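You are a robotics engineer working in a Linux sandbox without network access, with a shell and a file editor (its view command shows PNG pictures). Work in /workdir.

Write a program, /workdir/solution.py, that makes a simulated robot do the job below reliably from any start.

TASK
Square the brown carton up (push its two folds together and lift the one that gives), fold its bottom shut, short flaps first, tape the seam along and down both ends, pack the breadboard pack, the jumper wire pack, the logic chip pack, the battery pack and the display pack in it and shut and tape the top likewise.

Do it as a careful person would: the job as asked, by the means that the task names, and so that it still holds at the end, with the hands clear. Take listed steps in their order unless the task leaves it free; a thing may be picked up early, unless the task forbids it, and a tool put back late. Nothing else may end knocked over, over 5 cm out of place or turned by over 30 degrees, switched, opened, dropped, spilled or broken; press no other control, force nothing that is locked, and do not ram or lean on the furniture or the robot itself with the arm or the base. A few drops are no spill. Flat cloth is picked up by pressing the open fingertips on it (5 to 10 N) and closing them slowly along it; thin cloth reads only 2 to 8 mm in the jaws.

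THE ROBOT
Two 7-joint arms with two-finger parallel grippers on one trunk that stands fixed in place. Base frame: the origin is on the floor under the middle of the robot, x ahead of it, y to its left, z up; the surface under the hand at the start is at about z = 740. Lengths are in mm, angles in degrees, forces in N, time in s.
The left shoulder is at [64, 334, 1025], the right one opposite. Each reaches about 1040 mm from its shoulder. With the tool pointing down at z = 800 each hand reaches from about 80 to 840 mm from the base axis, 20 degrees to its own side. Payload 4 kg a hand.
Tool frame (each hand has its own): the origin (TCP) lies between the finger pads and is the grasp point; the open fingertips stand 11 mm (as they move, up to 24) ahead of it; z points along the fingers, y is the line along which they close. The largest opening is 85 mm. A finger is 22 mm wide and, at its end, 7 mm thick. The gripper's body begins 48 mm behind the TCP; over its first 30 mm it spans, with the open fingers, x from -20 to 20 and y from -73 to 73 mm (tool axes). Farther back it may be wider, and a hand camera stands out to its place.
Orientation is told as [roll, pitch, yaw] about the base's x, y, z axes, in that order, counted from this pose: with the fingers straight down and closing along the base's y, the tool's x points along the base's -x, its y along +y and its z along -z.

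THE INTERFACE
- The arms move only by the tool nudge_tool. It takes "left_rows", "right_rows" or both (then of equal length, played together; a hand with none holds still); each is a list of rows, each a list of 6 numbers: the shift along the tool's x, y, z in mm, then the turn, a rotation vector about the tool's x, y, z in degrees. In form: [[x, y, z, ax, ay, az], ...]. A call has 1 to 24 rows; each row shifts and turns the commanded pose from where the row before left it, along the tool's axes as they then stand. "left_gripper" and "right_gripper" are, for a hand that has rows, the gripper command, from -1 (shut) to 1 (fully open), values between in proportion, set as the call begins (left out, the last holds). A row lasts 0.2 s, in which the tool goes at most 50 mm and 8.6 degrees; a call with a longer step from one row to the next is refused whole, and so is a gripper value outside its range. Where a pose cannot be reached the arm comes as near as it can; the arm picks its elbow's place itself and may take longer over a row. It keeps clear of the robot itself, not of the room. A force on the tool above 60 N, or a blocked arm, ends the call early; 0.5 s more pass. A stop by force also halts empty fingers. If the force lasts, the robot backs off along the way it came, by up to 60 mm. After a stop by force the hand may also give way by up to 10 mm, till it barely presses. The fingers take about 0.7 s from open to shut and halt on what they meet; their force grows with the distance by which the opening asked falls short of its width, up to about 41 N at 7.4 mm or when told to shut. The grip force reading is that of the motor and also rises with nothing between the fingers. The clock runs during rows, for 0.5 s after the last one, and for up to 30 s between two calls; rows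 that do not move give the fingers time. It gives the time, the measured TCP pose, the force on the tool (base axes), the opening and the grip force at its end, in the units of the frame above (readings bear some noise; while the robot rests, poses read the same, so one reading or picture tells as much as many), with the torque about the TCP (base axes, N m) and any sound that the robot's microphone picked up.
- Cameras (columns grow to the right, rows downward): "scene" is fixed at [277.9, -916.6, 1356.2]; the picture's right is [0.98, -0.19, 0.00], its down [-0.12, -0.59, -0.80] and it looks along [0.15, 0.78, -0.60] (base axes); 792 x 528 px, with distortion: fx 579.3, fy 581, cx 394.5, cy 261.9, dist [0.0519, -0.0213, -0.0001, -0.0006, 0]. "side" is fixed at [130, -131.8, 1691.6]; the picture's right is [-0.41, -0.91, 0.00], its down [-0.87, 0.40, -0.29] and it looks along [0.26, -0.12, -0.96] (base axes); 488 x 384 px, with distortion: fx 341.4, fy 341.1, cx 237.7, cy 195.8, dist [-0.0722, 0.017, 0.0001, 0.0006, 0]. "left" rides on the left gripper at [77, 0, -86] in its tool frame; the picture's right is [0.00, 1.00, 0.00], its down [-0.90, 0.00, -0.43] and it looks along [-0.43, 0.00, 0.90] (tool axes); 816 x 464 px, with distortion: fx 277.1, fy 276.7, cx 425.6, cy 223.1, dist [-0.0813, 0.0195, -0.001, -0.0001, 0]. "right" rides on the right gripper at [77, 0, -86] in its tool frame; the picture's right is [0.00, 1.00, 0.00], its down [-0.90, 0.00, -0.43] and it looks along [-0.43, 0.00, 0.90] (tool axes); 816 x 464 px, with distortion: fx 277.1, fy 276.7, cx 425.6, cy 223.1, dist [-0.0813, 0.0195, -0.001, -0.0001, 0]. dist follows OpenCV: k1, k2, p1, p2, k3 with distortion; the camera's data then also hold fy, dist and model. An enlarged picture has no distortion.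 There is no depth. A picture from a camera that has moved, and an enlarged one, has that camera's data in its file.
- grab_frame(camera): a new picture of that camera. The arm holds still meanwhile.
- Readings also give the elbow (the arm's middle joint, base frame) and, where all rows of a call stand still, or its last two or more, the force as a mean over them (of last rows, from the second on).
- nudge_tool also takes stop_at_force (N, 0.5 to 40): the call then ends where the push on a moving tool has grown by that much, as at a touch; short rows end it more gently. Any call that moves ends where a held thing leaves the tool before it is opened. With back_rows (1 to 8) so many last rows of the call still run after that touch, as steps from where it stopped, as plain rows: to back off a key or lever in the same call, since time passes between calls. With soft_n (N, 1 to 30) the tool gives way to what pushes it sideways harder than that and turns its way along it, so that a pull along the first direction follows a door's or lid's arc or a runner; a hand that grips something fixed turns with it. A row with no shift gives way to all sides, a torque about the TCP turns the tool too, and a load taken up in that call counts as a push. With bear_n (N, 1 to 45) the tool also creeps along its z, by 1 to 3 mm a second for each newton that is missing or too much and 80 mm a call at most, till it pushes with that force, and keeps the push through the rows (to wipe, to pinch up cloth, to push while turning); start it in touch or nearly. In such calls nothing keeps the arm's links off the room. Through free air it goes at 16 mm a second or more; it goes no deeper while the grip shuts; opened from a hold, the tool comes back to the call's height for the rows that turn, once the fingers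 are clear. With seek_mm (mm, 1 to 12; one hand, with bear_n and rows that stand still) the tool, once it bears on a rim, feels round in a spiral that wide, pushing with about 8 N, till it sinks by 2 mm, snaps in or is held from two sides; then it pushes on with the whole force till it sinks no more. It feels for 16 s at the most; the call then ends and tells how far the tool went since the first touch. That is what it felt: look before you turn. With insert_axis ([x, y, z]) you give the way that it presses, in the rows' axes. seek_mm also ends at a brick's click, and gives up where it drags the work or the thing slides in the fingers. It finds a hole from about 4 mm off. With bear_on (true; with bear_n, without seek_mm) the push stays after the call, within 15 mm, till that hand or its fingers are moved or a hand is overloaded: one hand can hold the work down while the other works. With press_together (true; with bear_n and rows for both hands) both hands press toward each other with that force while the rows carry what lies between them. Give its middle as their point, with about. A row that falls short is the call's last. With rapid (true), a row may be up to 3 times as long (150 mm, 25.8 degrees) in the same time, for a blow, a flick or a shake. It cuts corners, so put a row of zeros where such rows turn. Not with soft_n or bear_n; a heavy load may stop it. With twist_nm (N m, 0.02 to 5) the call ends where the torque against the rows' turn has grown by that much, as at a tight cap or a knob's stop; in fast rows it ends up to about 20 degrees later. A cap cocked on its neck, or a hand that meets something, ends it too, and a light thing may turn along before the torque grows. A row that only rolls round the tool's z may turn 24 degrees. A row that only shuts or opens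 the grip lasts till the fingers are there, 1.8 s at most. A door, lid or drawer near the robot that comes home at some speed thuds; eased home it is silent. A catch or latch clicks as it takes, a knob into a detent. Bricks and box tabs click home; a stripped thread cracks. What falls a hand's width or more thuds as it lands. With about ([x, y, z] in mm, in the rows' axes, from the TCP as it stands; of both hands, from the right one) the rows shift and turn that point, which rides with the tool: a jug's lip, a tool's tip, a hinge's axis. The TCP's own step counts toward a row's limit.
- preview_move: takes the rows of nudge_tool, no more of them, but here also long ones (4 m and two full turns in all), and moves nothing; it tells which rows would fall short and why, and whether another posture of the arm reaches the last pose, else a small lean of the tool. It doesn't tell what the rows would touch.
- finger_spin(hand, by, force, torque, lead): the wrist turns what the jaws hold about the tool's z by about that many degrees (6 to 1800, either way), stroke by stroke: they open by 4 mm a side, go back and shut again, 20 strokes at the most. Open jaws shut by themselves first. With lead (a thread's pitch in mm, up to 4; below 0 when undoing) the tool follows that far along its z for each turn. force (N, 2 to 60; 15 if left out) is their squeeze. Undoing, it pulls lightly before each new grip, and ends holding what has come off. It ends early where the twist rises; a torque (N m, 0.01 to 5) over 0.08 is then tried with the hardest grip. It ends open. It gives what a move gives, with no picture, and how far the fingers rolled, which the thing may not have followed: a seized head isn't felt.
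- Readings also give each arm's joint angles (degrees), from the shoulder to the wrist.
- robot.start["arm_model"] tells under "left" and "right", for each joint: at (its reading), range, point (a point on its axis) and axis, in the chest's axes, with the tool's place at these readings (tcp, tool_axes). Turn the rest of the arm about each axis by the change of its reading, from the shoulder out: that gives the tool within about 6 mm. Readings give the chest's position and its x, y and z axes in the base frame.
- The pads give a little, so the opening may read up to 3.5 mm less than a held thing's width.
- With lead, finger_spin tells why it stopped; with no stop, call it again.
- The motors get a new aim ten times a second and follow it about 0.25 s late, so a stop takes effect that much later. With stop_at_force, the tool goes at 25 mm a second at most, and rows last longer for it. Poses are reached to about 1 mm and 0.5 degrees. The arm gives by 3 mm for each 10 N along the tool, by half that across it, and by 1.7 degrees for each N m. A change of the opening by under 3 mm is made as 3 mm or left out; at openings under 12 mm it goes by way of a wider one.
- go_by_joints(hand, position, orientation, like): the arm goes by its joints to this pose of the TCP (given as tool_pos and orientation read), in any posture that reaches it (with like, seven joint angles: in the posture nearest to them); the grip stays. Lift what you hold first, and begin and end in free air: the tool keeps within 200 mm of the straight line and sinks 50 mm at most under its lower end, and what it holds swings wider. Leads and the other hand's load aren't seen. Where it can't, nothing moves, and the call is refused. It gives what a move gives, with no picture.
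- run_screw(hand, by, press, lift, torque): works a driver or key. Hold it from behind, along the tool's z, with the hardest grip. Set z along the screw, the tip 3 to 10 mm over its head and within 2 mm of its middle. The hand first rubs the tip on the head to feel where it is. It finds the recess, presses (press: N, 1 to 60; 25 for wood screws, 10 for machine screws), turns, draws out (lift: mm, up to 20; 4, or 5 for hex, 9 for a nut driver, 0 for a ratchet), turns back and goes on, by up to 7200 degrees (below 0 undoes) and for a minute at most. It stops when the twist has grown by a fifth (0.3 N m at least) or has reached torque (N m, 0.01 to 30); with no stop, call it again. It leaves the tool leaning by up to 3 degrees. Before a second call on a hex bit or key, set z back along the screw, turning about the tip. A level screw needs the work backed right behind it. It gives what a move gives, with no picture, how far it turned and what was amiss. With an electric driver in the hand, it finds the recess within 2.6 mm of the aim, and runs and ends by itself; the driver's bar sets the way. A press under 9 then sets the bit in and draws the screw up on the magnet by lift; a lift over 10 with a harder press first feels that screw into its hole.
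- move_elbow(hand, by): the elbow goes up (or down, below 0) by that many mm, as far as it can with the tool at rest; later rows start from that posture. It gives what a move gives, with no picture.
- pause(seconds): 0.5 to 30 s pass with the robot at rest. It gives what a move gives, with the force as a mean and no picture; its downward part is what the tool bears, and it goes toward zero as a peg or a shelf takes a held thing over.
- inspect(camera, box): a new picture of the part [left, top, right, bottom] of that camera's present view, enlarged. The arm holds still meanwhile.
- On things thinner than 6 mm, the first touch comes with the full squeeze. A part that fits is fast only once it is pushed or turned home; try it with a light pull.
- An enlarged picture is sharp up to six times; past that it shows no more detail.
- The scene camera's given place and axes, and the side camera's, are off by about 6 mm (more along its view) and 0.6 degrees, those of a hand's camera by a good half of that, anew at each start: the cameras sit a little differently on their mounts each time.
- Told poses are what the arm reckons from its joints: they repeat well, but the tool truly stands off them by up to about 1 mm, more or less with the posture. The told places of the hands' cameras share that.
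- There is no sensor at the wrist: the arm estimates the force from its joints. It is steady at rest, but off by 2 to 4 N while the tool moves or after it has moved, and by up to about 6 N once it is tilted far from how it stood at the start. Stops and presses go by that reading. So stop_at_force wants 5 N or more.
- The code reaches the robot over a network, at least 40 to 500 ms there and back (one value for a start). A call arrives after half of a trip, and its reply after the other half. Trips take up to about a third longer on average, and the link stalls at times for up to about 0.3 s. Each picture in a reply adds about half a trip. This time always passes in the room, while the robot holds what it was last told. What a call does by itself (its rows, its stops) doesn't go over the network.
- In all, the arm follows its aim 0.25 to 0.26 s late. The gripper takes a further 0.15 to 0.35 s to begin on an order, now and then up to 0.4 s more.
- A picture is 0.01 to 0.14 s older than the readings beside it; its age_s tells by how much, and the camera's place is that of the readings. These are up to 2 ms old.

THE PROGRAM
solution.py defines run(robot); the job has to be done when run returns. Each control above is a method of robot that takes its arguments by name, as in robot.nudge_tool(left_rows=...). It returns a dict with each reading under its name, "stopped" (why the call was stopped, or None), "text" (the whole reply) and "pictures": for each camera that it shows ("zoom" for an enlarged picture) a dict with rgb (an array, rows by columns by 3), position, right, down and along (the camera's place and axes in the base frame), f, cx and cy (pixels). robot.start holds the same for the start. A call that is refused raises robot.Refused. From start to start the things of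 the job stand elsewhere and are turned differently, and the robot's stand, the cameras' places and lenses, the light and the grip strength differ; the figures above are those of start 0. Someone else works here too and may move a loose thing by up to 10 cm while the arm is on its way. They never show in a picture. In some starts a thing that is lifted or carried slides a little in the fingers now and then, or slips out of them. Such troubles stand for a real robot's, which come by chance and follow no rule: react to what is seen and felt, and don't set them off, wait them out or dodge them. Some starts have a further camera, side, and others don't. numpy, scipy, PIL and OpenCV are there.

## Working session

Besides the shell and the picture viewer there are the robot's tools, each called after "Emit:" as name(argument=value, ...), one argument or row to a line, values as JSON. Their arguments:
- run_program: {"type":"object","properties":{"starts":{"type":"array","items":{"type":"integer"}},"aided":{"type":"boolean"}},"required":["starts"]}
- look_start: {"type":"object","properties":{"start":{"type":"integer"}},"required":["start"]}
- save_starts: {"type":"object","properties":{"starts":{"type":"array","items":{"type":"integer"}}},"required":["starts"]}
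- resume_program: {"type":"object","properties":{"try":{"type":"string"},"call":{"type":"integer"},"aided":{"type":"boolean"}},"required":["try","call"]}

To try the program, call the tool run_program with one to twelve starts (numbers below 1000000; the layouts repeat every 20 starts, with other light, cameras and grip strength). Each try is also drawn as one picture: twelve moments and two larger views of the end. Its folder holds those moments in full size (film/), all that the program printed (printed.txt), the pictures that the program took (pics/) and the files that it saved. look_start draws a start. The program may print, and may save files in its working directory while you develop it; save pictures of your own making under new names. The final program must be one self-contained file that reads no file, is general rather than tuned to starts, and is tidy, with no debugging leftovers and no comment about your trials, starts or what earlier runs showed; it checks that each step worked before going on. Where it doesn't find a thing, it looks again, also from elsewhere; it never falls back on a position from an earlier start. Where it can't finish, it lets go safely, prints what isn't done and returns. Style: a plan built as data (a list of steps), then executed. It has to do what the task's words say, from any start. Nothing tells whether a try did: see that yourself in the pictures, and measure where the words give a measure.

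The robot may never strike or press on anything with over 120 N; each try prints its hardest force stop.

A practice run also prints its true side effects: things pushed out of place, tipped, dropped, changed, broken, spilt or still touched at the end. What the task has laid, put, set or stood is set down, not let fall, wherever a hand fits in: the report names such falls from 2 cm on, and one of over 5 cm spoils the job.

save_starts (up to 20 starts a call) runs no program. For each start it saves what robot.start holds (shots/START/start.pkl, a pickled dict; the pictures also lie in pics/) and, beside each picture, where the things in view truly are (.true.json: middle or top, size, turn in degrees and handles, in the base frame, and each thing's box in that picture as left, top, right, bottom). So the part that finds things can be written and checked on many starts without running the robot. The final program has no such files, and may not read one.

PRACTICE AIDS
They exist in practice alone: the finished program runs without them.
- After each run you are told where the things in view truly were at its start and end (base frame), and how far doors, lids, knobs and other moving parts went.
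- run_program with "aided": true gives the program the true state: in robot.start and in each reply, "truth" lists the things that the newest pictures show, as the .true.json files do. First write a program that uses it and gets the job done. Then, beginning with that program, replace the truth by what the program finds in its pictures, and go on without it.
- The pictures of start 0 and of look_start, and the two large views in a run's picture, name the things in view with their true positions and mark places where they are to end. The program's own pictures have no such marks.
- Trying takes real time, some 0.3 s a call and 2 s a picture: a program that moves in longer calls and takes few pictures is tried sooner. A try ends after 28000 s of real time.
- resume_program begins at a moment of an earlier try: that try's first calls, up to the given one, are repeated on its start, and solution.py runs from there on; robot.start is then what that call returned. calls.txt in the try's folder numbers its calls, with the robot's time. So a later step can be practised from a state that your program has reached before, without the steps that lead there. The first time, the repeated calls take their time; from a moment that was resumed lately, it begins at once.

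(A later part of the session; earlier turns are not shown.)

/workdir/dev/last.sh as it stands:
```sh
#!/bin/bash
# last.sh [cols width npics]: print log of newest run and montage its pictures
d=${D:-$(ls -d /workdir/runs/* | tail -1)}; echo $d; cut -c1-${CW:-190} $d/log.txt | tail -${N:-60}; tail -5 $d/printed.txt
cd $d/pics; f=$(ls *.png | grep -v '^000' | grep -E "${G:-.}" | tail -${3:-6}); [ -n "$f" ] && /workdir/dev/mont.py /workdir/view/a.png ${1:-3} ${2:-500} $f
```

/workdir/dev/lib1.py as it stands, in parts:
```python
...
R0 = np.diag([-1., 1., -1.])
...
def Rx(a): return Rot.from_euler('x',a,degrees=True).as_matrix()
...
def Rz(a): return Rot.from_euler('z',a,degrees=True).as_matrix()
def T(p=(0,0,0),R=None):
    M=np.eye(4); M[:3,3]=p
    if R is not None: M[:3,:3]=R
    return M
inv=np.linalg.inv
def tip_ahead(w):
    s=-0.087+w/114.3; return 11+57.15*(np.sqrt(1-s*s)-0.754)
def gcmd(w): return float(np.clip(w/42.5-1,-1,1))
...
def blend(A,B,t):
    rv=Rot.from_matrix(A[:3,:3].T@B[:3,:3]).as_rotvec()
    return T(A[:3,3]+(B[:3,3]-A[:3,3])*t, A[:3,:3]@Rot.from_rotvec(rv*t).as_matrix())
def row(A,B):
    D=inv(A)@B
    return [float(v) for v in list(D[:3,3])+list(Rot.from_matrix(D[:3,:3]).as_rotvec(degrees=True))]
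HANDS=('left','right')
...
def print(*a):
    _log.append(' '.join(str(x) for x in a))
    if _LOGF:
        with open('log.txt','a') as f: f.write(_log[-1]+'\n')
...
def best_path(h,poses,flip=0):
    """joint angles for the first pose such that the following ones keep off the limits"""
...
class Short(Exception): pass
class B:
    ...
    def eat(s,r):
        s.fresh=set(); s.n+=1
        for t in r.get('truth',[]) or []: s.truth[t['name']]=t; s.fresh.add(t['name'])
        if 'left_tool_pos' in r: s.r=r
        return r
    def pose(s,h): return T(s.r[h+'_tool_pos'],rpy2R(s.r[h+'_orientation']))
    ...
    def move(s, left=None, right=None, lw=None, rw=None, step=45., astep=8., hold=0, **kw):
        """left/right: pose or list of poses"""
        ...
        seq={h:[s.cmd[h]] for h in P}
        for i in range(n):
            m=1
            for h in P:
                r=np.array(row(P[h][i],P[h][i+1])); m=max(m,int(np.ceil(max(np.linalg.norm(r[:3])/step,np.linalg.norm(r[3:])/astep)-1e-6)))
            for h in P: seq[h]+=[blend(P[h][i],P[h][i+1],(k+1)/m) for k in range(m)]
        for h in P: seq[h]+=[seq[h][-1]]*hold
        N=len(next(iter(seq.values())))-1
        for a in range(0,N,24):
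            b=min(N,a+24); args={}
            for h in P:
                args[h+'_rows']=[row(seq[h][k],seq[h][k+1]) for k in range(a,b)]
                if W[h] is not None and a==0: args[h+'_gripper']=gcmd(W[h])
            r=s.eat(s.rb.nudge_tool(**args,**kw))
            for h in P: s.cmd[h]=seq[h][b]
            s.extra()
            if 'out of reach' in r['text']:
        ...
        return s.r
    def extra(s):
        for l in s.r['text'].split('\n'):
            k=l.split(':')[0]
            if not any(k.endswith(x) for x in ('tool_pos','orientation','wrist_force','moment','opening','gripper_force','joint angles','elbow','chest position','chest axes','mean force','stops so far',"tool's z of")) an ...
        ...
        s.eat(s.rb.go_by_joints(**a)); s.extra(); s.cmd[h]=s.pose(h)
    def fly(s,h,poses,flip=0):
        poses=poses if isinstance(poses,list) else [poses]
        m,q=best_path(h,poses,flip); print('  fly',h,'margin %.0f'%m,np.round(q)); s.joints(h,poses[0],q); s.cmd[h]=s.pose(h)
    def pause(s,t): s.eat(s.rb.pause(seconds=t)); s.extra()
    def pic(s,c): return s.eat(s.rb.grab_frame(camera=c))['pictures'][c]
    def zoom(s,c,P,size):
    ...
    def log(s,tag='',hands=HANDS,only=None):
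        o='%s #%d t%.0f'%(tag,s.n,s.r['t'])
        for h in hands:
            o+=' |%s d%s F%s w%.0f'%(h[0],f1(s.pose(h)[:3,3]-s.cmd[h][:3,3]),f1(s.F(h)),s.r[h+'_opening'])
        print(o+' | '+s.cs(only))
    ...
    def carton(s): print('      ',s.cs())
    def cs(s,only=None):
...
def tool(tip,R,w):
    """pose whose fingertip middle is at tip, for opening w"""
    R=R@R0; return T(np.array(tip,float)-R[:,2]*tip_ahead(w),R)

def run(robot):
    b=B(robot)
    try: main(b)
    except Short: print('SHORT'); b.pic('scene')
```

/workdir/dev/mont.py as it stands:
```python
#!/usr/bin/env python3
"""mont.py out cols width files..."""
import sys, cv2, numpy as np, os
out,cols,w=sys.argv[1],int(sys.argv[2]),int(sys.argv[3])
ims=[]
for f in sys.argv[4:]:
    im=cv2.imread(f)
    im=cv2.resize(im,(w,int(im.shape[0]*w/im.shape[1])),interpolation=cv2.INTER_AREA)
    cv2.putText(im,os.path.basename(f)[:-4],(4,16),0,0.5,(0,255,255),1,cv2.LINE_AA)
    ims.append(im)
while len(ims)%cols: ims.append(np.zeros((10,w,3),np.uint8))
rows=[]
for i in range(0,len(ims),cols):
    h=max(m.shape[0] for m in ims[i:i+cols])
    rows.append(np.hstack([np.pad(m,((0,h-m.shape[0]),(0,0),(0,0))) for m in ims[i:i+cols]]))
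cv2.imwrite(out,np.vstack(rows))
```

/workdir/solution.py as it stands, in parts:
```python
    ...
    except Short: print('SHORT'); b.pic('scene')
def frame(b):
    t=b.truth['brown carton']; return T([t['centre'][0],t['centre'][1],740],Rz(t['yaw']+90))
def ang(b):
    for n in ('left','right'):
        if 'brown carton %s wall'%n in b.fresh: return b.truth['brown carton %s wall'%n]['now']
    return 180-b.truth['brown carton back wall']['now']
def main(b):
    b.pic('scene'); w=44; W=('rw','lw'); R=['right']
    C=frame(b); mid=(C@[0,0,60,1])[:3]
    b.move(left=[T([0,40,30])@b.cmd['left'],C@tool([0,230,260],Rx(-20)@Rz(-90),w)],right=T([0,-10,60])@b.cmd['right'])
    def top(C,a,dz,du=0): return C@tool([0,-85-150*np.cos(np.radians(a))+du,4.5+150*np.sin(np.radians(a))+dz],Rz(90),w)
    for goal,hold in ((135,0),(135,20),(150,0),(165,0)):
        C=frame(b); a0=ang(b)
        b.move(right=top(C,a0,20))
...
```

```bash
cd /workdir && python3 - <<'E'
s=open('dev/lib1.py').read()
s=s.replace("""    def fly(s,h,poses,flip=0):
        poses=poses if isinstance(poses,list) else [poses]
        m,q=best_path(h,poses,flip); print""","""    def fly(s,h,poses,flip=None):
        poses=poses if isinstance(poses,list) else [poses]
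        m,q=max((best_path(h,poses,f) for f in ((0,1) if flip is None else (flip,))),key=lambda x:x[0]); print""")
s=s.replace("def run(robot):","""def frame(b):
    t=b.truth['brown carton']; return T([t['centre'][0],t['centre'][1],740],Rz(t['yaw']+90))
def ang(b):
    for n in ('left','right'):
        if 'brown carton %s wall'%n in b.fresh: return b.truth['brown carton %s wall'%n]['now']
    return 180-b.truth['brown carton back wall']['now']
def cos(a): return np.cos(np.radians(a))
def sin(a): return np.sin(np.radians(a))
def clampT(side,tilt,az):
    n=np.array([0,side,0.]); l=np.array([sin(az),0,cos(az)])
    z=-(n*cos(tilt)+l*sin(tilt)); x=l*cos(tilt)-n*sin(tilt)
    return np.stack([x,np.cross(z,x),z],1)
def run(robot):""")
open('dev/lib1.py','w').write(s)
E
cat > dev/e10.py <<'E'
def main(b):
    C=T([382,-163,740],Rz(13)); mid=(C@[0,-50,60,1])[:3]
    w=44; W=('rw','lw'); R=['right']
    def sh(a): return -75*(1-cos(a))
    def Lp(a,d,tilt,up=0): return C@T([0,106-d+sh(a),up+1.5+22*sin(tilt)],Rx(-tilt))@T([0,11,0])@tool([0,0,0],Rz(-90),w)
    def Rp(a,d,low,dz=0):
        if a<=90: return C@T([0,-105+sh(a)-151*cos(a)+d,8+150*sin(a-2)+dz])@tool([0,-11,-low],Rz(90),w)
        s=150-low+6; return C@T([0,-105+sh(a)-s*cos(a)+d,2+s*sin(a)+dz])@tool([0,-11,0],Rz(90),w)
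    b.cmd['left']=Lp(0,18,0); b.cmd['right']=Rp(2,18,6)
    b.pic('scene')
    S=((4,20),(7,16),(12,10),(20,5),(30,3))
    b.move(left=[Lp(a,d,0) for a,d in S],right=[Rp(a,d,6) for a,d in S],step=5); b.log('a30',only=W)
    S=((45,25,10),(60,40,14),(75,50,18),(90,50,18),(105,50,18),(120,50,18))
    b.move(left=[Lp(a,2,t) for a,t,l in S],right=[Rp(a,2,l) for a,t,l in S],step=15,astep=6); b.log('a120',only=W)
    b.zoom('scene',mid,600)
    b.move(right=Rp(125,1,18,-2),left=Lp(125,2,50)); b.log('pre',only=W)
    b.move(left=[Lp(125,-30,50,5),Lp(125,-110,45,70),Lp(125,-180,20,150)],step=25); b.log('left out',only=W)
    for a in (135,145,155): b.move(right=Rp(a,0,18,-1),step=12); b.log('a%d'%a,R,only=W)
    b.zoom('scene',mid,600)
    def Rb(a,out): return C@T([0,sh(155)-sh(a),0])@inv(C)@Rp(a,-out,18)
    b.move(right=[Rb(a,0) for a in (140,125,110)],step=15); b.log('back',R,only=W)
    b.move(right=[Rb(95,0),Rb(80,0),Rb(65,0)],step=15); b.log('free',R,only=W)
    b.pause(2); b.carton(); b.zoom('scene',mid,600)
E
cat dev/lib1.py dev/e10.py > solution.py
```

```text
(no output)
```

Emit:
resume_program(
  try="010_start17",
  call=20,
  aided=true,
)

```text
start 17: the program ran to its end; ended at 70 s after 15 calls; force stops 1, the hardest at 62 N; side effects: pack chips is still touched; picture: runs/013_start17/film.png
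truly, at the start (base frame, mm): brown carton middle [382.0, -163.0, 742.0], turned -77.0 degrees; breadboard pack middle [479.0, 35.0, 753.0], turned 83.0 degrees; brown carton inside top [344.0, -172.0, 818.0], turned -77.0 degrees; jumper wire pack middle [499.0, 118.0, 758.0], turned 83.0 degrees; logic chip pack middle [365.0, 47.0, 756.0], turned 83.0 degrees; battery pack middle [397.0, 128.0, 757.0], turned 83.0 degrees; display pack middle [306.0, 138.0, 755.0], turned 83.0 degrees; brown carton back wall middle [417.0, -309.0, 751.0], turned to 178.0 degrees (shut 90.0, open 0.0); brown carton back top flap middle [498.0, -289.0, 751.0], turned to 0.0 degrees (shut 90.0, open 0.0); brown carton back bottom flap middle [335.0, -328.0, 751.0], turned to 0.0 degrees (shut 90.0, open 0.0); red tape gun middle [405.0, -512.0, 769.0], turned 7.0 degrees; brown carton front top flap middle [464.0, -144.0, 742.0], turned to 0.0 degrees (shut 90.0, open 0.0); black goods tray middle [405.0, 84.0, 746.0], turned 83.0 degrees; brown carton left wall middle [375.0, -134.0, 748.0], turned to 2.0 degrees (shut 90.0, open 0.0); brown carton left top flap middle [453.0, -115.0, 748.0], turned to 0.0 degrees (shut 90.0, open 0.0); brown carton front bottom flap middle [301.0, -182.0, 742.0], turned to 0.0 degrees (shut 90.0, open 0.0)
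truly, at the end (base frame, mm): brown carton middle [405.0, -268.0, 742.0], turned -77.0 degrees; breadboard pack middle [484.0, 16.0, 753.0], turned 83.0 degrees; jumper wire pack middle [504.0, 99.0, 758.0], turned 83.0 degrees; logic chip pack middle [374.0, 10.0, 756.0], turned 83.0 degrees; battery pack middle [402.0, 109.0, 757.0], turned 83.0 degrees; display pack middle [312.0, 120.0, 755.0], turned 83.0 degrees; brown carton left wall middle [382.0, -164.0, 819.0], turned to 89.7 degrees (shut 90.0, open 0.0); brown carton left top flap middle [459.0, -146.0, 819.0], turned to -0.0 degrees (shut 90.0, open 0.0); brown carton left bottom flap middle [304.0, -182.0, 819.0], turned to -0.0 degrees (shut 90.0, open 0.0); red tape gun middle [404.0, -518.0, 769.0], turned 5.0 degrees; brown carton right wall middle [429.0, -372.0, 819.0], turned to 89.7 degrees (shut 90.0, open 0.0); brown carton right top flap middle [507.0, -355.0, 818.0], turned to -0.0 degrees (shut 90.0, open 0.0); brown carton right bottom flap middle [351.0, -390.0, 818.0], turned to -0.0 degrees (shut 90.0, open 0.0); black goods tray middle [410.0, 65.0, 746.0], turned 83.0 degrees; brown carton front top flap middle [487.0, -249.0, 742.0], turned to 0.1 degrees (shut 90.0, open 0.0); brown carton front bottom flap middle [323.0, -286.0, 742.0], turned to 0.2 degrees (shut 90.0, open 0.0)
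truly, parts that move: brown carton back wall turns from 90 (shut) to 0 (open) degrees: 178 at the start, 45 to 178 on the way, 83.3 at the end; brown carton back top flap turns from 90 (shut) to 0 (open) degrees: 0 at the start, 0 to 0 on the way, 0 at the end; brown carton back bottom flap turns from 90 (shut) to 0 (open) degrees: 0 at the start, 0 to 0 on the way, 0 at the end; brown carton front top flap turns from 90 (shut) to 0 (open) degrees: 0 at the start, 0 to 0.1 on the way, 0.1 at the end; brown carton left wall turns from 90 (shut) to 0 (open) degrees: 2 at the start, 2 to 135 on the way, 89.7 at the end; brown carton left top flap turns from 90 (shut) to 0 (open) degrees: 0 at the start, 0 to 0 on the way, -0 at the end; brown carton front bottom flap turns from 90 (shut) to 0 (open) degrees: 0 at the start, 0 to 0.2 on the way, 0.2 at the end; brown carton right wall turns from 90 (shut) to 0 (open) degrees: 2.9 at the start, 2.9 to 135 on the way, 89.7 at the end
```

```bash
cd /workdir && G=zoom dev/last.sh 3 500 3
```

```text
/workdir/runs/013_start17
a30 #2 t48 |l d(0.8,5.0,0.1) F(-0.2,8.4,1.6) w44 |r d(1.1,-3.2,0.1) F(2.9,-4.6,-0.3) w44 | C(384,-171,744) y-77 t1 lw=27 rw=27
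a120 #3 t52 |l d(0.8,3.6,10.2) F(-0.2,10.2,16.1) w44 |r d(0.7,-2.5,0.0) F(3.1,-4.6,-1.6) w44 | C(408,-280,761) y-77 t11 lw=134 rw=134
pre #6 t54 |l d(-0.2,8.4,9.6) F(-3.4,19.7,18.6) w44 |r d(1.6,-4.7,7.2) F(2.9,-9.3,16.0) w46 | C(409,-281,761) y-77 t11 lw=135 rw=135
  TXT stopped in row 3 (right hand): the held thing left the tool; the commanded pose is now the measured one
left out #7 t56 |l d(0.0,0.0,0.0) F(1.2,-1.3,-2.4) w44 |r d(-0.6,-0.5,-0.2) F(1.4,-0.3,0.2) w44 | C(406,-270,742) y-77 t0 lw=124 rw=124
a135 #8 t57 |r d(-0.4,-0.9,-0.0) F(2.3,0.0,-0.1) w44 | C(406,-270,742) y-77 t0 lw=131 rw=131
a145 #9 t58 |r d(1.4,-3.9,9.0) F(1.0,-5.5,23.2) w46 | C(406,-271,742) y-77 t0 lw=135 rw=135
  TXT stopped in row 2 (right hand): the force on the tool passed its limit at 62 N (the readings are from after the stop); the commanded pose is now the measured one
a155 #10 t60 |r d(0.0,0.0,0.0) F(1.6,-0.8,6.2) w43 | C(407,-270,742) y-77 t0 lw=135 rw=135
back #12 t63 |r d(-0.7,-0.2,-1.4) F(0.9,-0.2,0.1) w43 | C(405,-268,742) y-77 t0 lw=97 rw=97
free #13 t66 |r d(-0.5,0.6,-2.6) F(0.5,-0.2,0.0) w43 | C(405,-268,742) y-77 t0 lw=90 rw=90
       C(405,-268,742) y-77 t0 lw=90 rw=90
```

View /workdir/view/a.png

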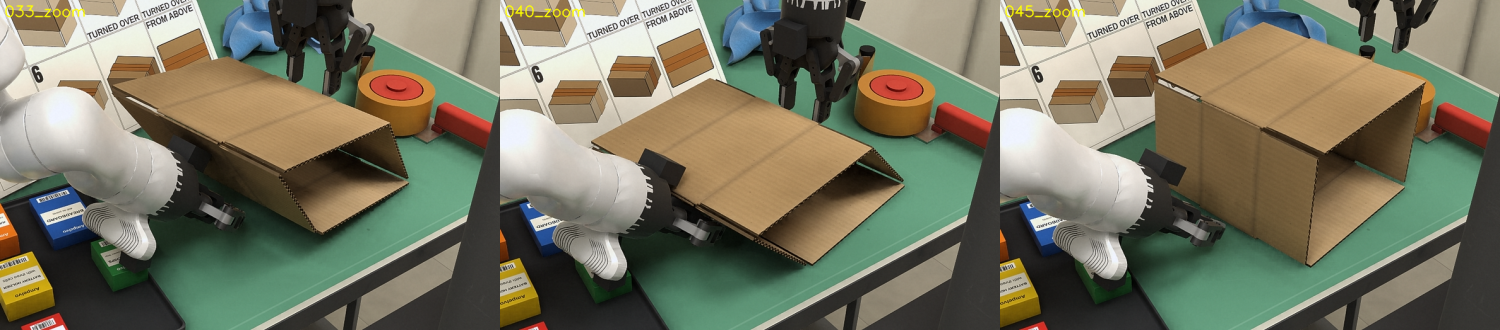

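```bash
cd /workdir && cat > dev/e10.py <<'E'
def main(b):
    C=T([382,-163,740],Rz(13)); mid=(C@[0,-50,60,1])[:3]
    w=44; W=('rw','lw'); R=['right']
    def sh(a): return -75*(1-cos(min(a,90)))
    def Lp(a,d,tilt,up=0): return C@T([0,106-d+sh(a),up+1.5+22*sin(tilt)],Rx(-tilt))@T([0,11,0])@tool([0,0,0],Rz(-90),w)
    def Rp(a,d,low,dz=0):
        if a<=90: return C@T([0,-105+sh(a)-151*cos(a)+d,8+150*sin(a-2)+dz])@tool([0,-11,-low],Rz(90),w)
        s=150-low+6; return C@T([0,-105+sh(a)-s*cos(a)+d,2+s*sin(a)+dz])@tool([0,-11,0],Rz(90),w)
    b.cmd['left']=Lp(0,18,0); b.cmd['right']=Rp(2,18,6)
    b.pic('scene')
    S=((4,20),(7,16),(12,10),(20,5),(30,3))
    b.move(left=[Lp(a,d,0) for a,d in S],right=[Rp(a,d,6) for a,d in S],step=5); b.log('a30',only=W)
    S=((45,15,10),(60,25,14),(75,30,18),(90,33,18))
    b.move(left=[Lp(a,0,t) for a,t,l in S],right=[Rp(a,0,l) for a,t,l in S],step=15,astep=6); b.log('a90',only=W)
    def rest(top):
        b.move(right=[Rp(a,0,18) for a in np.arange(top,34,-8.)],step=20); b.log('rest',only=W)
    def go(top,t):
        b.move(right=[Rp(a,0,18) for a in np.arange(top,34,-8.)[::-1]],step=20); b.log('at%d'%top,only=W)
        if t: b.pause(t)
    rest(90); go(90,20); rest(90); b.pause(10); b.carton()
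    go(100,0); rest(100); go(100,15); rest(100)
    go(103,0)
    b.move(left=[Lp(90,-30,33,5),Lp(90,-110,33,70),Lp(90,-180,20,150)],right=Rp(103,0,18,-2),step=25); b.log('left out',only=W)
    for a in (110,120,130): b.move(right=Rp(a,0,18,-2),step=12); b.log('a%d'%a,R,only=W)
    rest(130); b.pause(5); b.carton()
    b.zoom('scene',mid,600)
E
cat dev/lib1.py dev/e10.py > solution.py
```

```text
(no output)
```

Emit:
resume_program(
  try="010_start17",
  call=20,
  aided=true,
)

```text
start 17: the program ran to its end; ended at 137 s after 22 calls; force stops 0; side effects: none; picture: runs/014_start17/film.png
truly, at the start (base frame, mm): brown carton middle [382.0, -163.0, 742.0], turned -77.0 degrees; breadboard pack middle [479.0, 35.0, 753.0], turned 83.0 degrees; brown carton inside top [344.0, -172.0, 818.0], turned -77.0 degrees; jumper wire pack middle [499.0, 118.0, 758.0], turned 83.0 degrees; logic chip pack middle [365.0, 47.0, 756.0], turned 83.0 degrees; battery pack middle [397.0, 128.0, 757.0], turned 83.0 degrees; display pack middle [306.0, 138.0, 755.0], turned 83.0 degrees; brown carton back wall middle [417.0, -309.0, 751.0], turned to 178.0 degrees (shut 90.0, open 0.0); brown carton back top flap middle [498.0, -289.0, 751.0], turned to 0.0 degrees (shut 90.0, open 0.0); brown carton back bottom flap middle [335.0, -328.0, 751.0], turned to 0.0 degrees (shut 90.0, open 0.0); red tape gun middle [405.0, -512.0, 769.0], turned 7.0 degrees; brown carton front top flap middle [464.0, -144.0, 742.0], turned to 0.0 degrees (shut 90.0, open 0.0); black goods tray middle [405.0, 84.0, 746.0], turned 83.0 degrees; brown carton left wall middle [375.0, -134.0, 748.0], turned to 2.0 degrees (shut 90.0, open 0.0); brown carton left top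 flap middle [453.0, -115.0, 748.0], turned to 0.0 degrees (shut 90.0, open 0.0); brown carton front bottom flap middle [301.0, -182.0, 742.0], turned to 0.0 degrees (shut 90.0, open 0.0)
truly, at the end (base frame, mm): brown carton middle [364.0, -98.0, 753.0], turned -76.0 degrees; breadboard pack middle [479.0, 36.0, 753.0], turned 83.0 degrees; brown carton inside top [327.0, -115.0, 829.0], turned -76.0 degrees; jumper wire pack middle [499.0, 118.0, 758.0], turned 83.0 degrees; logic chip pack middle [365.0, 47.0, 756.0], turned 83.0 degrees; battery pack middle [397.0, 128.0, 757.0], turned 83.0 degrees; display pack middle [306.0, 138.0, 755.0], turned 83.0 degrees; red tape gun middle [404.0, -518.0, 769.0], turned 5.0 degrees; brown carton right wall middle [404.0, -263.0, 781.0], turned to 37.8 degrees (shut 90.0, open 0.0); brown carton left wall middle [354.0, -58.0, 807.0], turned to 37.8 degrees (shut 90.0, open 0.0); brown carton left top flap middle [432.0, -39.0, 807.0], turned to 0.0 degrees (shut 90.0, open 0.0); brown carton right bottom flap middle [326.0, -281.0, 781.0], turned to -0.0 degrees (shut 90.0, open 0.0); brown carton right top flap middle [482.0, -244.0, 781.0], turned to -0.0 degrees (shut 90.0, open 0.0); brown carton left bottom flap middle [276.0, -77.0, 807.0], turned to 0.0 degrees (shut 90.0, open 0.0); brown carton back wall middle [394.0, -222.0, 835.0], turned to 142.2 degrees (shut 90.0, open 0.0); black goods tray middle [405.0, 84.0, 746.0], turned 83.0 degrees
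truly, parts that move: brown carton back wall turns from 90 (shut) to 0 (open) degrees: 178 at the start, 81.5 to 178 on the way, 142.2 at the end; brown carton back top flap turns from 90 (shut) to 0 (open) degrees: 0 at the start, 0 to 0 on the way, 0 at the end; brown carton back bottom flap turns from 90 (shut) to 0 (open) degrees: 0 at the start, 0 to 0 on the way, 0 at the end; brown carton front top flap turns from 90 (shut) to 0 (open) degrees: 0 at the start, 0 to 0.2 on the way, 0.2 at the end; brown carton left wall turns from 90 (shut) to 0 (open) degrees: 2 at the start, 2 to 98.5 on the way, 37.8 at the end; brown carton left top flap turns from 90 (shut) to 0 (open) degrees: 0 at the start, 0 to 0 on the way, 0 at the end; brown carton front bottom flap turns from 90 (shut) to 0 (open) degrees: 0 at the start, 0 to 0 on the way, 0 at the end; brown carton right wall turns from 90 (shut) to 0 (open) degrees: 2.9 at the start, 2.9 to 98.5 on the way, 37.8 at the end
```

```bash
cd /workdir && G=zoom dev/last.sh 3 500 3
```

```text
/workdir/runs/014_start17
a30 #2 t48 |l d(0.8,5.0,0.1) F(-0.2,8.4,1.6) w44 |r d(1.1,-3.2,0.1) F(2.9,-4.6,-0.3) w44 | C(384,-171,744) y-77 t1 lw=27 rw=27
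a90 #3 t51 |l d(1.2,0.2,0.7) F(0.5,2.4,-1.5) w44 |r d(0.3,0.3,0.1) F(2.3,-2.6,-0.7) w44 | C(398,-236,749) y-77 t4 lw=95 rw=95
rest #4 t53 |l d(0.4,3.3,-0.9) F(1.2,5.4,-1.5) w44 |r d(3.6,-8.7,10.4) F(4.0,-13.8,25.0) w45 | C(397,-232,747) y-77 t3 lw=66 rw=66
at90 #5 t55 |l d(1.0,0.3,-0.1) F(1.0,2.6,-2.4) w44 |r d(0.2,0.0,0.4) F(2.6,-1.0,-0.5) w44 | C(398,-236,761) y-77 t4 lw=88 rw=88
rest #7 t78 |l d(0.4,3.1,-0.8) F(0.5,6.1,-1.1) w44 |r d(3.6,-8.2,10.8) F(3.7,-11.7,23.6) w45 | C(397,-233,747) y-77 t3 lw=67 rw=67
       C(397,-230,747) y-77 t3 bw=114 lw=66 rw=66
  TXT stopped in row 6 (right hand): the held thing left the tool; the commanded pose is now the measured one
at100 #9 t91 |l d(1.4,0.1,0.1) F(0.5,2.8,-2.0) w44 |r d(0.0,0.0,0.0) F(2.7,-0.6,0.3) w44 | C(398,-236,756) y-77 t1 lw=80 rw=80
  OFF right [ 15.5  -1.8 -14.8   0.2   0.1  -0.1]
rest #10 t94 |l d(-0.2,5.9,-1.6) F(-0.9,7.7,0.2) w44 |r d(5.2,-14.7,14.8) F(5.0,-20.2,31.1) w44 | C(397,-230,746) y-77 t3 lw=60 rw=60
at100 #11 t97 |l d(0.3,2.8,-1.0) F(-1.3,5.4,-2.7) w44 |r d(1.1,-2.7,0.6) F(3.6,-6.7,1.2) w44 | C(397,-234,761) y-77 t3 lw=97 rw=97
  OFF right [ 14.5  -2.1 -15.1   0.3  -0.1   0. ]
rest #13 t116 |l d(0.0,6.1,-1.9) F(0.0,7.7,-0.4) w44 |r d(5.3,-13.7,15.1) F(6.0,-18.9,30.2) w45 | C(397,-229,747) y-77 t3 lw=60 rw=60
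at103 #14 t118 |l d(-0.2,4.9,-1.5) F(-1.7,10.3,-3.7) w44 |r d(2.3,-5.5,1.0) F(3.1,-11.0,1.2) w44 | C(397,-231,761) y-77 t3 lw=98 rw=98
left out #15 t122 |l d(0.2,-1.0,1.2) F(0.6,-0.2,-1.3) w44 |r d(0.0,-0.3,-0.4) F(2.1,0.6,0.6) w44 | C(364,-98,753) y-76 t6 lw=38 rw=38
a110 #16 t123 |r d(-0.3,-0.2,-0.5) F(2.3,-0.2,0.0) w44 | C(364,-98,753) y-76 t6 lw=38 rw=38
a120 #17 t125 |r d(-0.1,0.4,-0.6) F(1.5,1.0,-0.7) w44 | C(364,-98,753) y-76 t6 lw=38 rw=38
a130 #18 t126 |r d(-0.1,0.6,0.0) F(1.1,-0.6,0.3) w44 | C(364,-98,753) y-76 t6 lw=38 rw=38
rest #19 t130 |l d(0.2,-1.0,1.3) F(0.7,-0.2,-1.4) w44 |r d(0.3,-0.2,-0.6) F(1.6,0.1,-0.6) w44 | C(364,-98,753) y-76 t6 lw=38 rw=38
       C(364,-98,753) y-76 t6 bw=142 lw=38 rw=38
```

```bash
cd /workdir && tail -8 runs/013_start17/calls.txt | cut -c1-150
cat > dev/e11.py <<'E'
def clamp_pose(M,side,du,tilt,az,w,v=0,h=0):
    R=clampT(side,tilt,az)
    tip=np.array([v,side*(du+11*sin(tilt)),h]); return M@T(tip-R[:,2]*tip_ahead(w),R)
def tumble(b,M0,M1,w=70,tilt=32,az0=-45,lift=75):
    """M0: frame at clamp centre (x fwd,y along u,z up); M1 the same after"""
    SIDE={'left':1,'right':-1}
    def P(h,M,du,az): return clamp_pose(M,SIDE[h],du,tilt,az,w)
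    def path(h,du): 
        o=[]
        for t in np.linspace(0,1,7):
            M=blend(M0,M1,t); M[2,3]=max(M0[2,3],M1[2,3])+25+ (lift-25)*np.sin(np.pi*min(1,t*1.0))**.7 if 0<t<1 else M[2,3]+25+(30 if t==0 else 0)
            o.append(P(h,M,du,az0+90*t))
        return o
    return P,path
def main(b):
    b.pic('scene'); C=frame(b); print(b.cs())
    b.move(left=T([0,0,200])@b.cmd['left'],right=T([0,0,100])@b.cmd['right'],lw=70,rw=70)
    M0=C@T([0,0,82]); M1=T([440,-230,740+122.5],Rz(0))@T([7,0,0])
    P,path=tumble(b,M0,M1)
    for h in HANDS:
        b.fly(h,[T([0,0,170])@P(h,M0,135,-45),P(h,M0,105,-45)]+path(h,105)); b.log('fly')
    b.move(left=P('left',M0,135,-45),right=P('right',M0,135,-45)); b.log('beside')
    b.zoom('scene',M0[:3,3],700); b.pic('left'); b.pic('right')
    for du in (108,105,103,101,100):
        b.move(left=P('left',M0,du,-45),right=P('right',M0,du,-45),step=15); b.log('clamp%d'%du)
    L,R=path('left',100),path('right',100)
    b.move(left=L[:1],right=R[:1],step=25); b.log('lift')
    b.move(left=L[1:4],right=R[1:4],step=25,astep=6); b.log('half'); b.zoom('scene',M0[:3,3]+[0,0,60],700)
    b.move(left=L[4:],right=R[4:],step=25,astep=6); b.log('turned'); b.zoom('scene',M0[:3,3]+[0,0,60],700)
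    for dz in (6,2,0):
        M=T([0,0,dz])@M1; b.move(left=P('left',M,100,45),right=P('right',M,100,45),step=10); b.log('down%d'%dz)
    b.move(left=P('left',M1,135,45),right=P('right',M1,135,45),step=10); b.log('open')
    b.pause(2); b.zoom('scene',M1[:3,3],700); b.log('end')
    for n in b.fresh:
        if 'carton' in n: print(n,b.truth[n].get('centre'),b.truth[n].get('pivot'),b.truth[n].get('axis'))
E
cat dev/lib1.py dev/e11.py > solution.py
```

```text
28 57.3 s nudge_tool
29 58.5 s nudge_tool
30 60.1 s nudge_tool
31 60.5 s inspect
32 63.2 s nudge_tool
33 65.9 s nudge_tool
34 68.8 s pause
35 69.2 s inspect
```

Emit:
resume_program(
  try="013_start17",
  call=34,
  aided=true,
)

```text
start 17: the program ran to its end; ended at 120 s after 25 calls; force stops 1, the hardest at 62 N; side effects: none; picture: runs/015_start17/film.png
truly, at the start (base frame, mm): brown carton middle [382.0, -163.0, 742.0], turned -77.0 degrees; breadboard pack middle [479.0, 35.0, 753.0], turned 83.0 degrees; brown carton inside top [344.0, -172.0, 818.0], turned -77.0 degrees; jumper wire pack middle [499.0, 118.0, 758.0], turned 83.0 degrees; logic chip pack middle [365.0, 47.0, 756.0], turned 83.0 degrees; battery pack middle [397.0, 128.0, 757.0], turned 83.0 degrees; display pack middle [306.0, 138.0, 755.0], turned 83.0 degrees; brown carton back wall middle [417.0, -309.0, 751.0], turned to 178.0 degrees (shut 90.0, open 0.0); brown carton back top flap middle [498.0, -289.0, 751.0], turned to 0.0 degrees (shut 90.0, open 0.0); brown carton back bottom flap middle [335.0, -328.0, 751.0], turned to 0.0 degrees (shut 90.0, open 0.0); red tape gun middle [405.0, -512.0, 769.0], turned 7.0 degrees; brown carton front top flap middle [464.0, -144.0, 742.0],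 turned to 0.0 degrees (shut 90.0, open 0.0); black goods tray middle [405.0, 84.0, 746.0], turned 83.0 degrees; brown carton left wall middle [375.0, -134.0, 748.0], turned to 2.0 degrees (shut 90.0, open 0.0); brown carton left top flap middle [453.0, -115.0, 748.0], turned to 0.0 degrees (shut 90.0, open 0.0); brown carton front bottom flap middle [301.0, -182.0, 742.0], turned to 0.0 degrees (shut 90.0, open 0.0)
truly, at the end (base frame, mm): brown carton middle [366.0, -230.0, 861.0], turned -90.0 degrees; breadboard pack middle [484.0, 16.0, 753.0], turned 83.0 degrees; brown carton inside top [442.0, -230.0, 901.0], turned -90.0 degrees; jumper wire pack middle [504.0, 99.0, 758.0], turned 83.0 degrees; logic chip pack middle [374.0, 10.0, 756.0], turned 83.0 degrees; battery pack middle [402.0, 109.0, 757.0], turned 83.0 degrees; display pack middle [312.0, 120.0, 755.0], turned 83.0 degrees; brown carton right wall middle [442.0, -337.0, 861.0], turned to 90.3 degrees (shut 90.0, open 0.0); brown carton left wall middle [443.0, -123.0, 861.0], turned to 90.3 degrees (shut 90.0, open 0.0); brown carton right bottom flap middle [442.0, -337.0, 941.0], turned to -0.0 degrees (shut 90.0, open 0.0); brown carton left bottom flap middle [443.0, -123.0, 941.0], turned to -0.0 degrees (shut 90.0, open 0.0); brown carton right top flap middle [442.0, -337.0, 782.0], turned to -0.0 degrees (shut 90.0, open 0.0); brown carton left top flap middle [443.0, -123.0, 782.0], turned to -0.0 degrees (shut 90.0, open 0.0); brown carton back wall middle [519.0, -230.0, 861.0], turned to 89.7 degrees (shut 90.0, open 0.0); red tape gun middle [404.0, -518.0, 769.0], turned 5.0 degrees; brown carton back bottom flap middle [519.0, -230.0, 945.0], turned to 0.0 degrees (shut 90.0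, open 0.0)
truly, parts that move: brown carton back wall turns from 90 (shut) to 0 (open) degrees: 178 at the start, 45 to 178 on the way, 89.7 at the end; brown carton back top flap turns from 90 (shut) to 0 (open) degrees: 0 at the start, 0 to 0 on the way, 0 at the end; brown carton back bottom flap turns from 90 (shut) to 0 (open) degrees: 0 at the start, 0 to 0 on the way, 0 at the end; brown carton front top flap turns from 90 (shut) to 0 (open) degrees: 0 at the start, 0 to 0.1 on the way, 0.1 at the end; brown carton left wall turns from 90 (shut) to 0 (open) degrees: 2 at the start, 2 to 135 on the way, 90.3 at the end; brown carton left top flap turns from 90 (shut) to 0 (open) degrees: 0 at the start, 0 to 0 on the way, -0 at the end; brown carton front bottom flap turns from 90 (shut) to 0 (open) degrees: 0 at the start, 0 to 0.2 on the way, 0.2 at the end; brown carton right wall turns from 90 (shut) to 0 (open) degrees: 2.9 at the start, 2.9 to 135 on the way, 90.3 at the end
```

```bash
cd /workdir && G='zoom|left|right' dev/last.sh 3 600 6
```

```text
/workdir/runs/015_start17
C(405,-268,742) y-77 t0 lw=90 rw=90
  fly left margin 5 [ 59.  22.   0. 140.  -7. -51.  52.]
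fly #3 t83 |l d(0.0,0.0,0.0) F(1.4,-1.3,-0.5) w71 |r d(0.0,0.3,0.3) F(2.3,-0.6,-0.6) w70 | C(405,-268,742) y-77 t0 bw=90 lw=90 rw=90
  fly right margin 20 [-88.  66. -77.  96.  -4.  72. 149.]
fly #4 t92 |l d(0.2,0.1,0.8) F(1.5,-0.9,-0.6) w71 |r d(0.0,0.0,0.0) F(-0.1,1.4,-1.4) w70 | C(405,-268,742) y-77 t0 bw=90 lw=90 rw=90
beside #5 t94 |l d(0.8,0.1,1.2) F(0.5,-0.5,0.6) w71 |r d(0.3,-0.0,0.3) F(1.2,1.9,-1.1) w70 | C(405,-268,742) y-77 t0 bw=90 lw=90 rw=90
clamp108 #10 t98 |l d(-0.0,0.2,0.1) F(0.7,1.5,-0.6) w71 |r d(0.7,-0.7,0.3) F(-0.3,0.8,-1.8) w70 | C(405,-268,742) y-77 t0 bw=90 lw=90 rw=90
clamp105 #11 t99 |l d(0.6,2.9,0.5) F(-0.3,5.6,0.3) w71 |r d(1.5,-3.3,0.3) F(0.2,-2.9,-1.3) w71 | C(406,-269,742) y-77 t0 bw=90 lw=90 rw=90
clamp103 #12 t100 |l d(0.6,4.6,0.3) F(-2.0,8.8,1.2) w71 |r d(1.8,-5.1,0.2) F(1.0,-6.3,-1.2) w71 | C(406,-269,742) y-77 t0 bw=90 lw=90 rw=90
clamp101 #13 t101 |l d(0.5,6.1,0.0) F(-2.0,12.2,0.5) w72 |r d(2.5,-7.2,0.1) F(1.7,-9.3,-1.1) w71 | C(406,-269,742) y-77 t0 bw=90 lw=90 rw=90
clamp100 #14 t102 |l d(0.4,6.9,-0.1) F(-2.1,13.8,0.8) w72 |r d(2.9,-8.1,0.1) F(1.4,-10.4,-0.8) w71 | C(406,-269,742) y-77 t0 bw=90 lw=90 rw=90
lift #15 t104 |l d(0.6,7.7,-2.7) F(-2.5,14.5,-3.4) w72 |r d(2.1,-7.4,0.3) F(2.2,-11.1,-2.2) w71 | C(406,-269,795) y-78 t1 bw=90 lw=90 rw=90
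half #16 t107 |l d(1.6,7.1,-2.0) F(-0.9,12.7,-1.8) w72 |r d(0.8,-7.6,0.1) F(1.3,-12.5,-2.1) w72 | C(371,-257,880) y-84 t45 bw=89 lw=91 rw=91
turned #18 t110 |l d(3.3,7.0,0.5) F(1.0,10.3,-1.7) w72 |r d(0.2,-6.9,0.1) F(1.4,-12.1,-1.7) w72 | C(369,-230,888) y-91 t91 bw=89 lw=91 rw=91
down6 #20 t112 |l d(3.7,6.6,1.5) F(1.9,11.6,-0.7) w72 |r d(0.1,-7.1,-0.4) F(0.7,-12.3,-1.6) w72 | C(369,-229,869) y-91 t91 bw=89 lw=91 rw=91
down2 #21 t114 |l d(3.8,6.6,1.3) F(1.7,11.8,-1.8) w72 |r d(0.3,-7.5,-0.1) F(0.5,-12.1,-2.4) w72 | C(370,-230,865) y-91 t91 bw=89 lw=91 rw=91
down0 #22 t115 |l d(4.0,6.5,1.1) F(2.0,12.1,-1.3) w72 |r d(0.4,-7.3,-0.1) F(0.1,-11.9,-2.2) w72 | C(370,-230,863) y-91 t91 bw=89 lw=91 rw=91
  TXT stopped in row 4 (left hand): the held thing left the tool; the commanded pose is now the measured one
open #23 t116 |l d(0.0,0.0,0.0) F(2.8,-2.8,-1.3) w71 |r d(0.0,0.0,0.0) F(-0.4,0.8,-1.6) w70 | C(366,-230,861) y-90 t90 bw=90 lw=90 rw=90
end #25 t119 |l d(0.0,0.0,0.0) F(3.0,-2.8,-1.3) w71 |r d(0.1,0.3,0.0) F(-0.4,0.9,-1.7) w70 | C(366,-230,861) y-90 t90 bw=90 lw=90 rw=90
brown carton inside None None None
brown carton right top flap [442.0, -337.0, 782.0] [442.0, -337.0, 820.0] [1.0, 0.0, 0.0]
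brown carton left top flap [443.0, -123.0, 782.0] [443.0, -123.0, 820.0] [-1.0, 0.0, 0.0]
brown carton left wall [443.0, -123.0, 861.0] [518.0, -125.0, 861.0] [0.0, 0.0, 1.0]
brown carton back bottom flap [519.0, -230.0, 945.0] [519.0, -230.0, 907.0] [0.0, -1.0, 0.0]
brown carton back wall [519.0, -230.0, 861.0] [517.0, -335.0, 861.0] [0.0, 0.0, 1.0]
brown carton right bottom flap [442.0, -337.0, 941.0] [442.0, -337.0, 903.0] [-1.0, 0.0, 0.0]
brown carton [366.0, -230.0, 861.0] None None
brown carton left bottom flap [443.0, -123.0, 941.0] [443.0, -123.0, 903.0] [1.0, 0.0, 0.0]
brown carton right wall [442.0, -337.0, 861.0] [367.0, -335.0, 861.0] [0.0, 0.0, 1.0]
```

View /workdir/view/a.png

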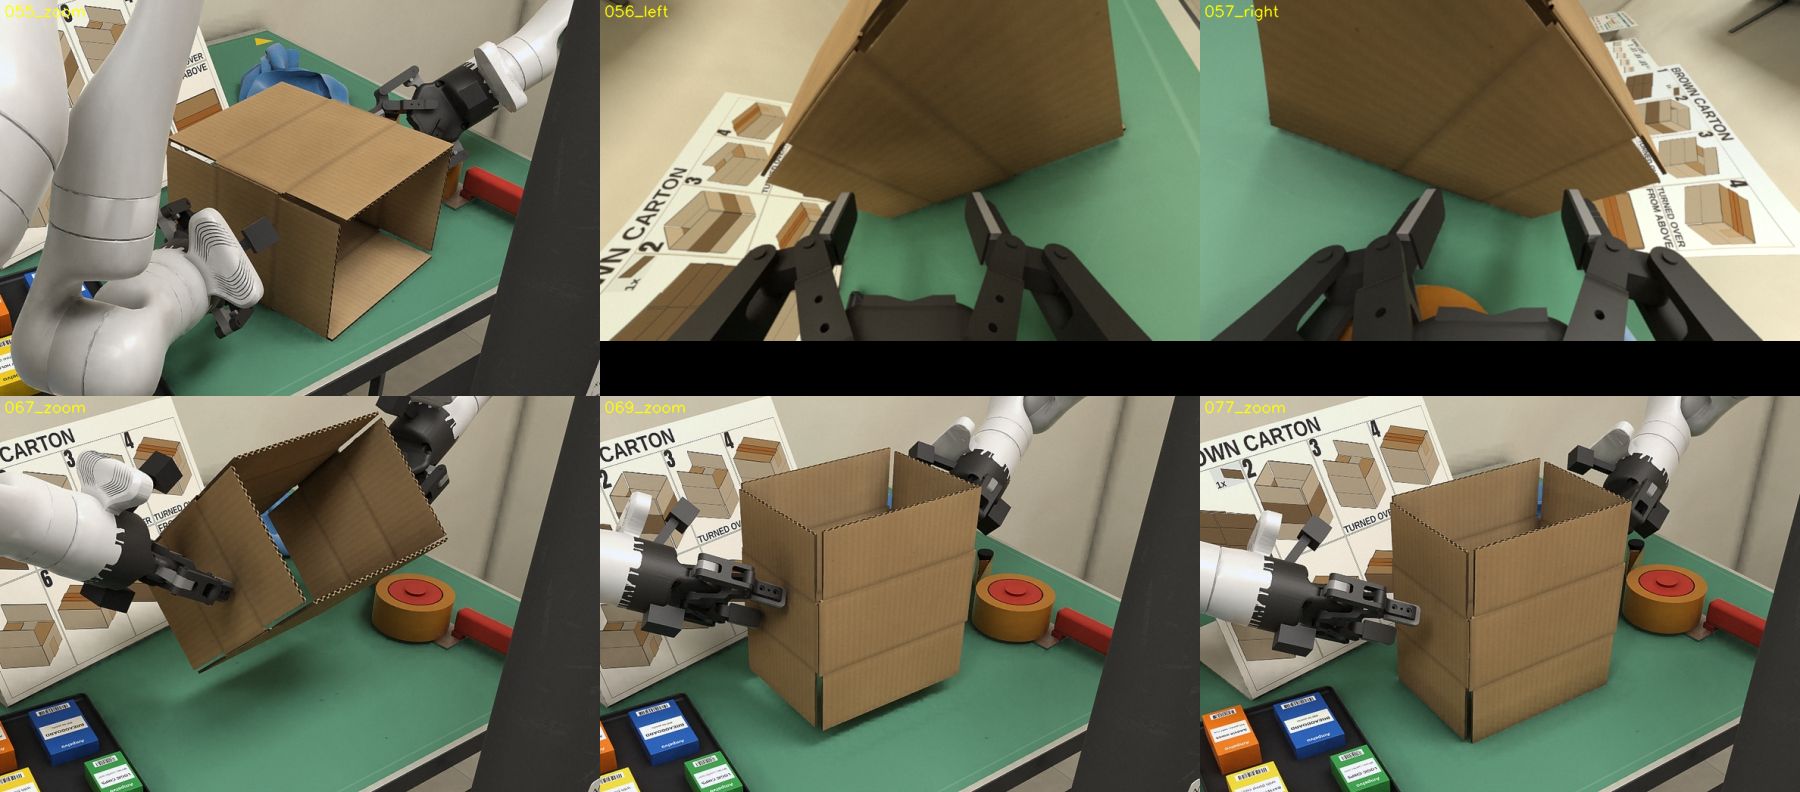

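```bash
cd /workdir
python3 - <<'E'
s=open('/workdir/dev/lib1.py').read()
a=s.index("        for a in range(0,N,24):"); b=s.index("    def extra(s):")
s=s[:a]+'''        a=0; first=True
        while a<N:
            b=min(N,a+24); args={}
            for h in P:
                args[h+'_rows']=[row(seq[h][k],seq[h][k+1]) for k in range(a,b)]
                if W[h] is not None and first: args[h+'_gripper']=gcmd(W[h])
            first=False
            r=s.eat(s.rb.nudge_tool(**args,**kw))
            for h in P: s.cmd[h]=seq[h][b]
            s.extra()
            if 'out of reach' in r['text']:
                for h in P: s.cmd[h]=s.pose(h)
                raise Short()
            if r['stopped'] and 'left the tool' in r['text']:
                import re
                k=min(N,a+int(re.search(r'stopped in row (\\d+)',r['text']).group(1)))
                for h in P: s.cmd[h]=s.pose(h)
                return s.move(**{h:seq[h][k:] for h in P},step=max(step,30),astep=8.3,**kw)
            if r['stopped'] or 'bear_n' in kw or 'soft_n' in kw:
                for h in P: s.cmd[h]=s.pose(h)
                if r['stopped']: break
            for h in P:
                e=np.array(row(s.cmd[h],s.pose(h)))
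                if np.linalg.norm(e[:3])>20 or np.linalg.norm(e[3:])>5: print('  OFF',h,e); 
            a=b
        return s.r
'''+s[b:]
s=s.replace("def run(robot):",'''SIDE={'left':1,'right':-1}
def clamp_pose(M,side,du,tilt,az,w,v=0,h=0):
    R=clampT(side,tilt,az)
    tip=np.array([v,side*(du+11*sin(tilt)),h]); return M@T(tip-R[:,2]*tip_ahead(w),R)
def on_flap(K,hinge,out,phi,s,R,w,gap=0):
    """K box frame; hinge point; out: outward dir; R: tool rot relative to down"""
    out=np.array(out,float); up=np.array([0,0,1.]); d=up*cos(phi)-out*sin(phi); n=out*cos(phi)+up*sin(phi)
    Rt=R@R0; p=np.array(hinge)+d*s+n*(1.8+gap)
    p=p+Rt[:,0]*11*np.tanh(5*Rt[:,0]@n)+Rt[:,1]*(w/2+7)*np.tanh(5*Rt[:,1]@n)
    return K@tool(p,R,w)
def run(robot):''')
open('/workdir/dev/lib1.py','w').write(s)
E
cat > dev/e12.py <<'E'
def main(b):
    b.pic('scene'); K=T([442.5,-230,861]); w=10; only=('lbf','rbf','lw','fbf','bbf','ftf','btf')
    b.move(left=[T([0,40,0])@b.cmd['left'],T([0,60,200])@b.cmd['left']],right=[T([0,-40,0])@b.cmd['right'],T([0,-60,200])@b.cmd['right']],lw=w,rw=w)
    def P(h,phi,gap=0,s=55): k=SIDE[h]; return on_flap(K,[0,107*k,42],[0,k,0],phi,s,Rx(-12*k)@Rz(-90*k),w,gap)
    for h in HANDS: b.fly(h,[T([0,0,100])@P(h,0,25),P(h,0),P(h,90),P(h,135)])
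    def go(phis,gap=0): b.move(left=[P('left',a,gap) for a in phis],right=[P('right',a,gap) for a in phis],step=20)
    go([0],20); b.log('at',only=only)
    for top,t in ((45,0),(90,0),(90,15),(115,0),(130,0),(130,10)):
        go(list(np.arange(top,-1,-15.)[::-1])); b.log('bent%d'%top,only=only)
        if t: b.pause(t)
        if top==130 and t: b.zoom('scene',K[:3,3]+[0,0,60],600)
        go(list(np.arange(top,-1,-15.)),5); b.log('   rest',(),only=only)
    b.pause(20); b.log('later',(),only=only); b.zoom('scene',K[:3,3]+[0,0,60],600); b.pic('side')
E
cat dev/lib1.py dev/e12.py > solution.py; tail -3 runs/015_start17/calls.txt
```

```text
57 116.1 s nudge_tool
58 119.0 s pause
59 119.4 s inspect
```

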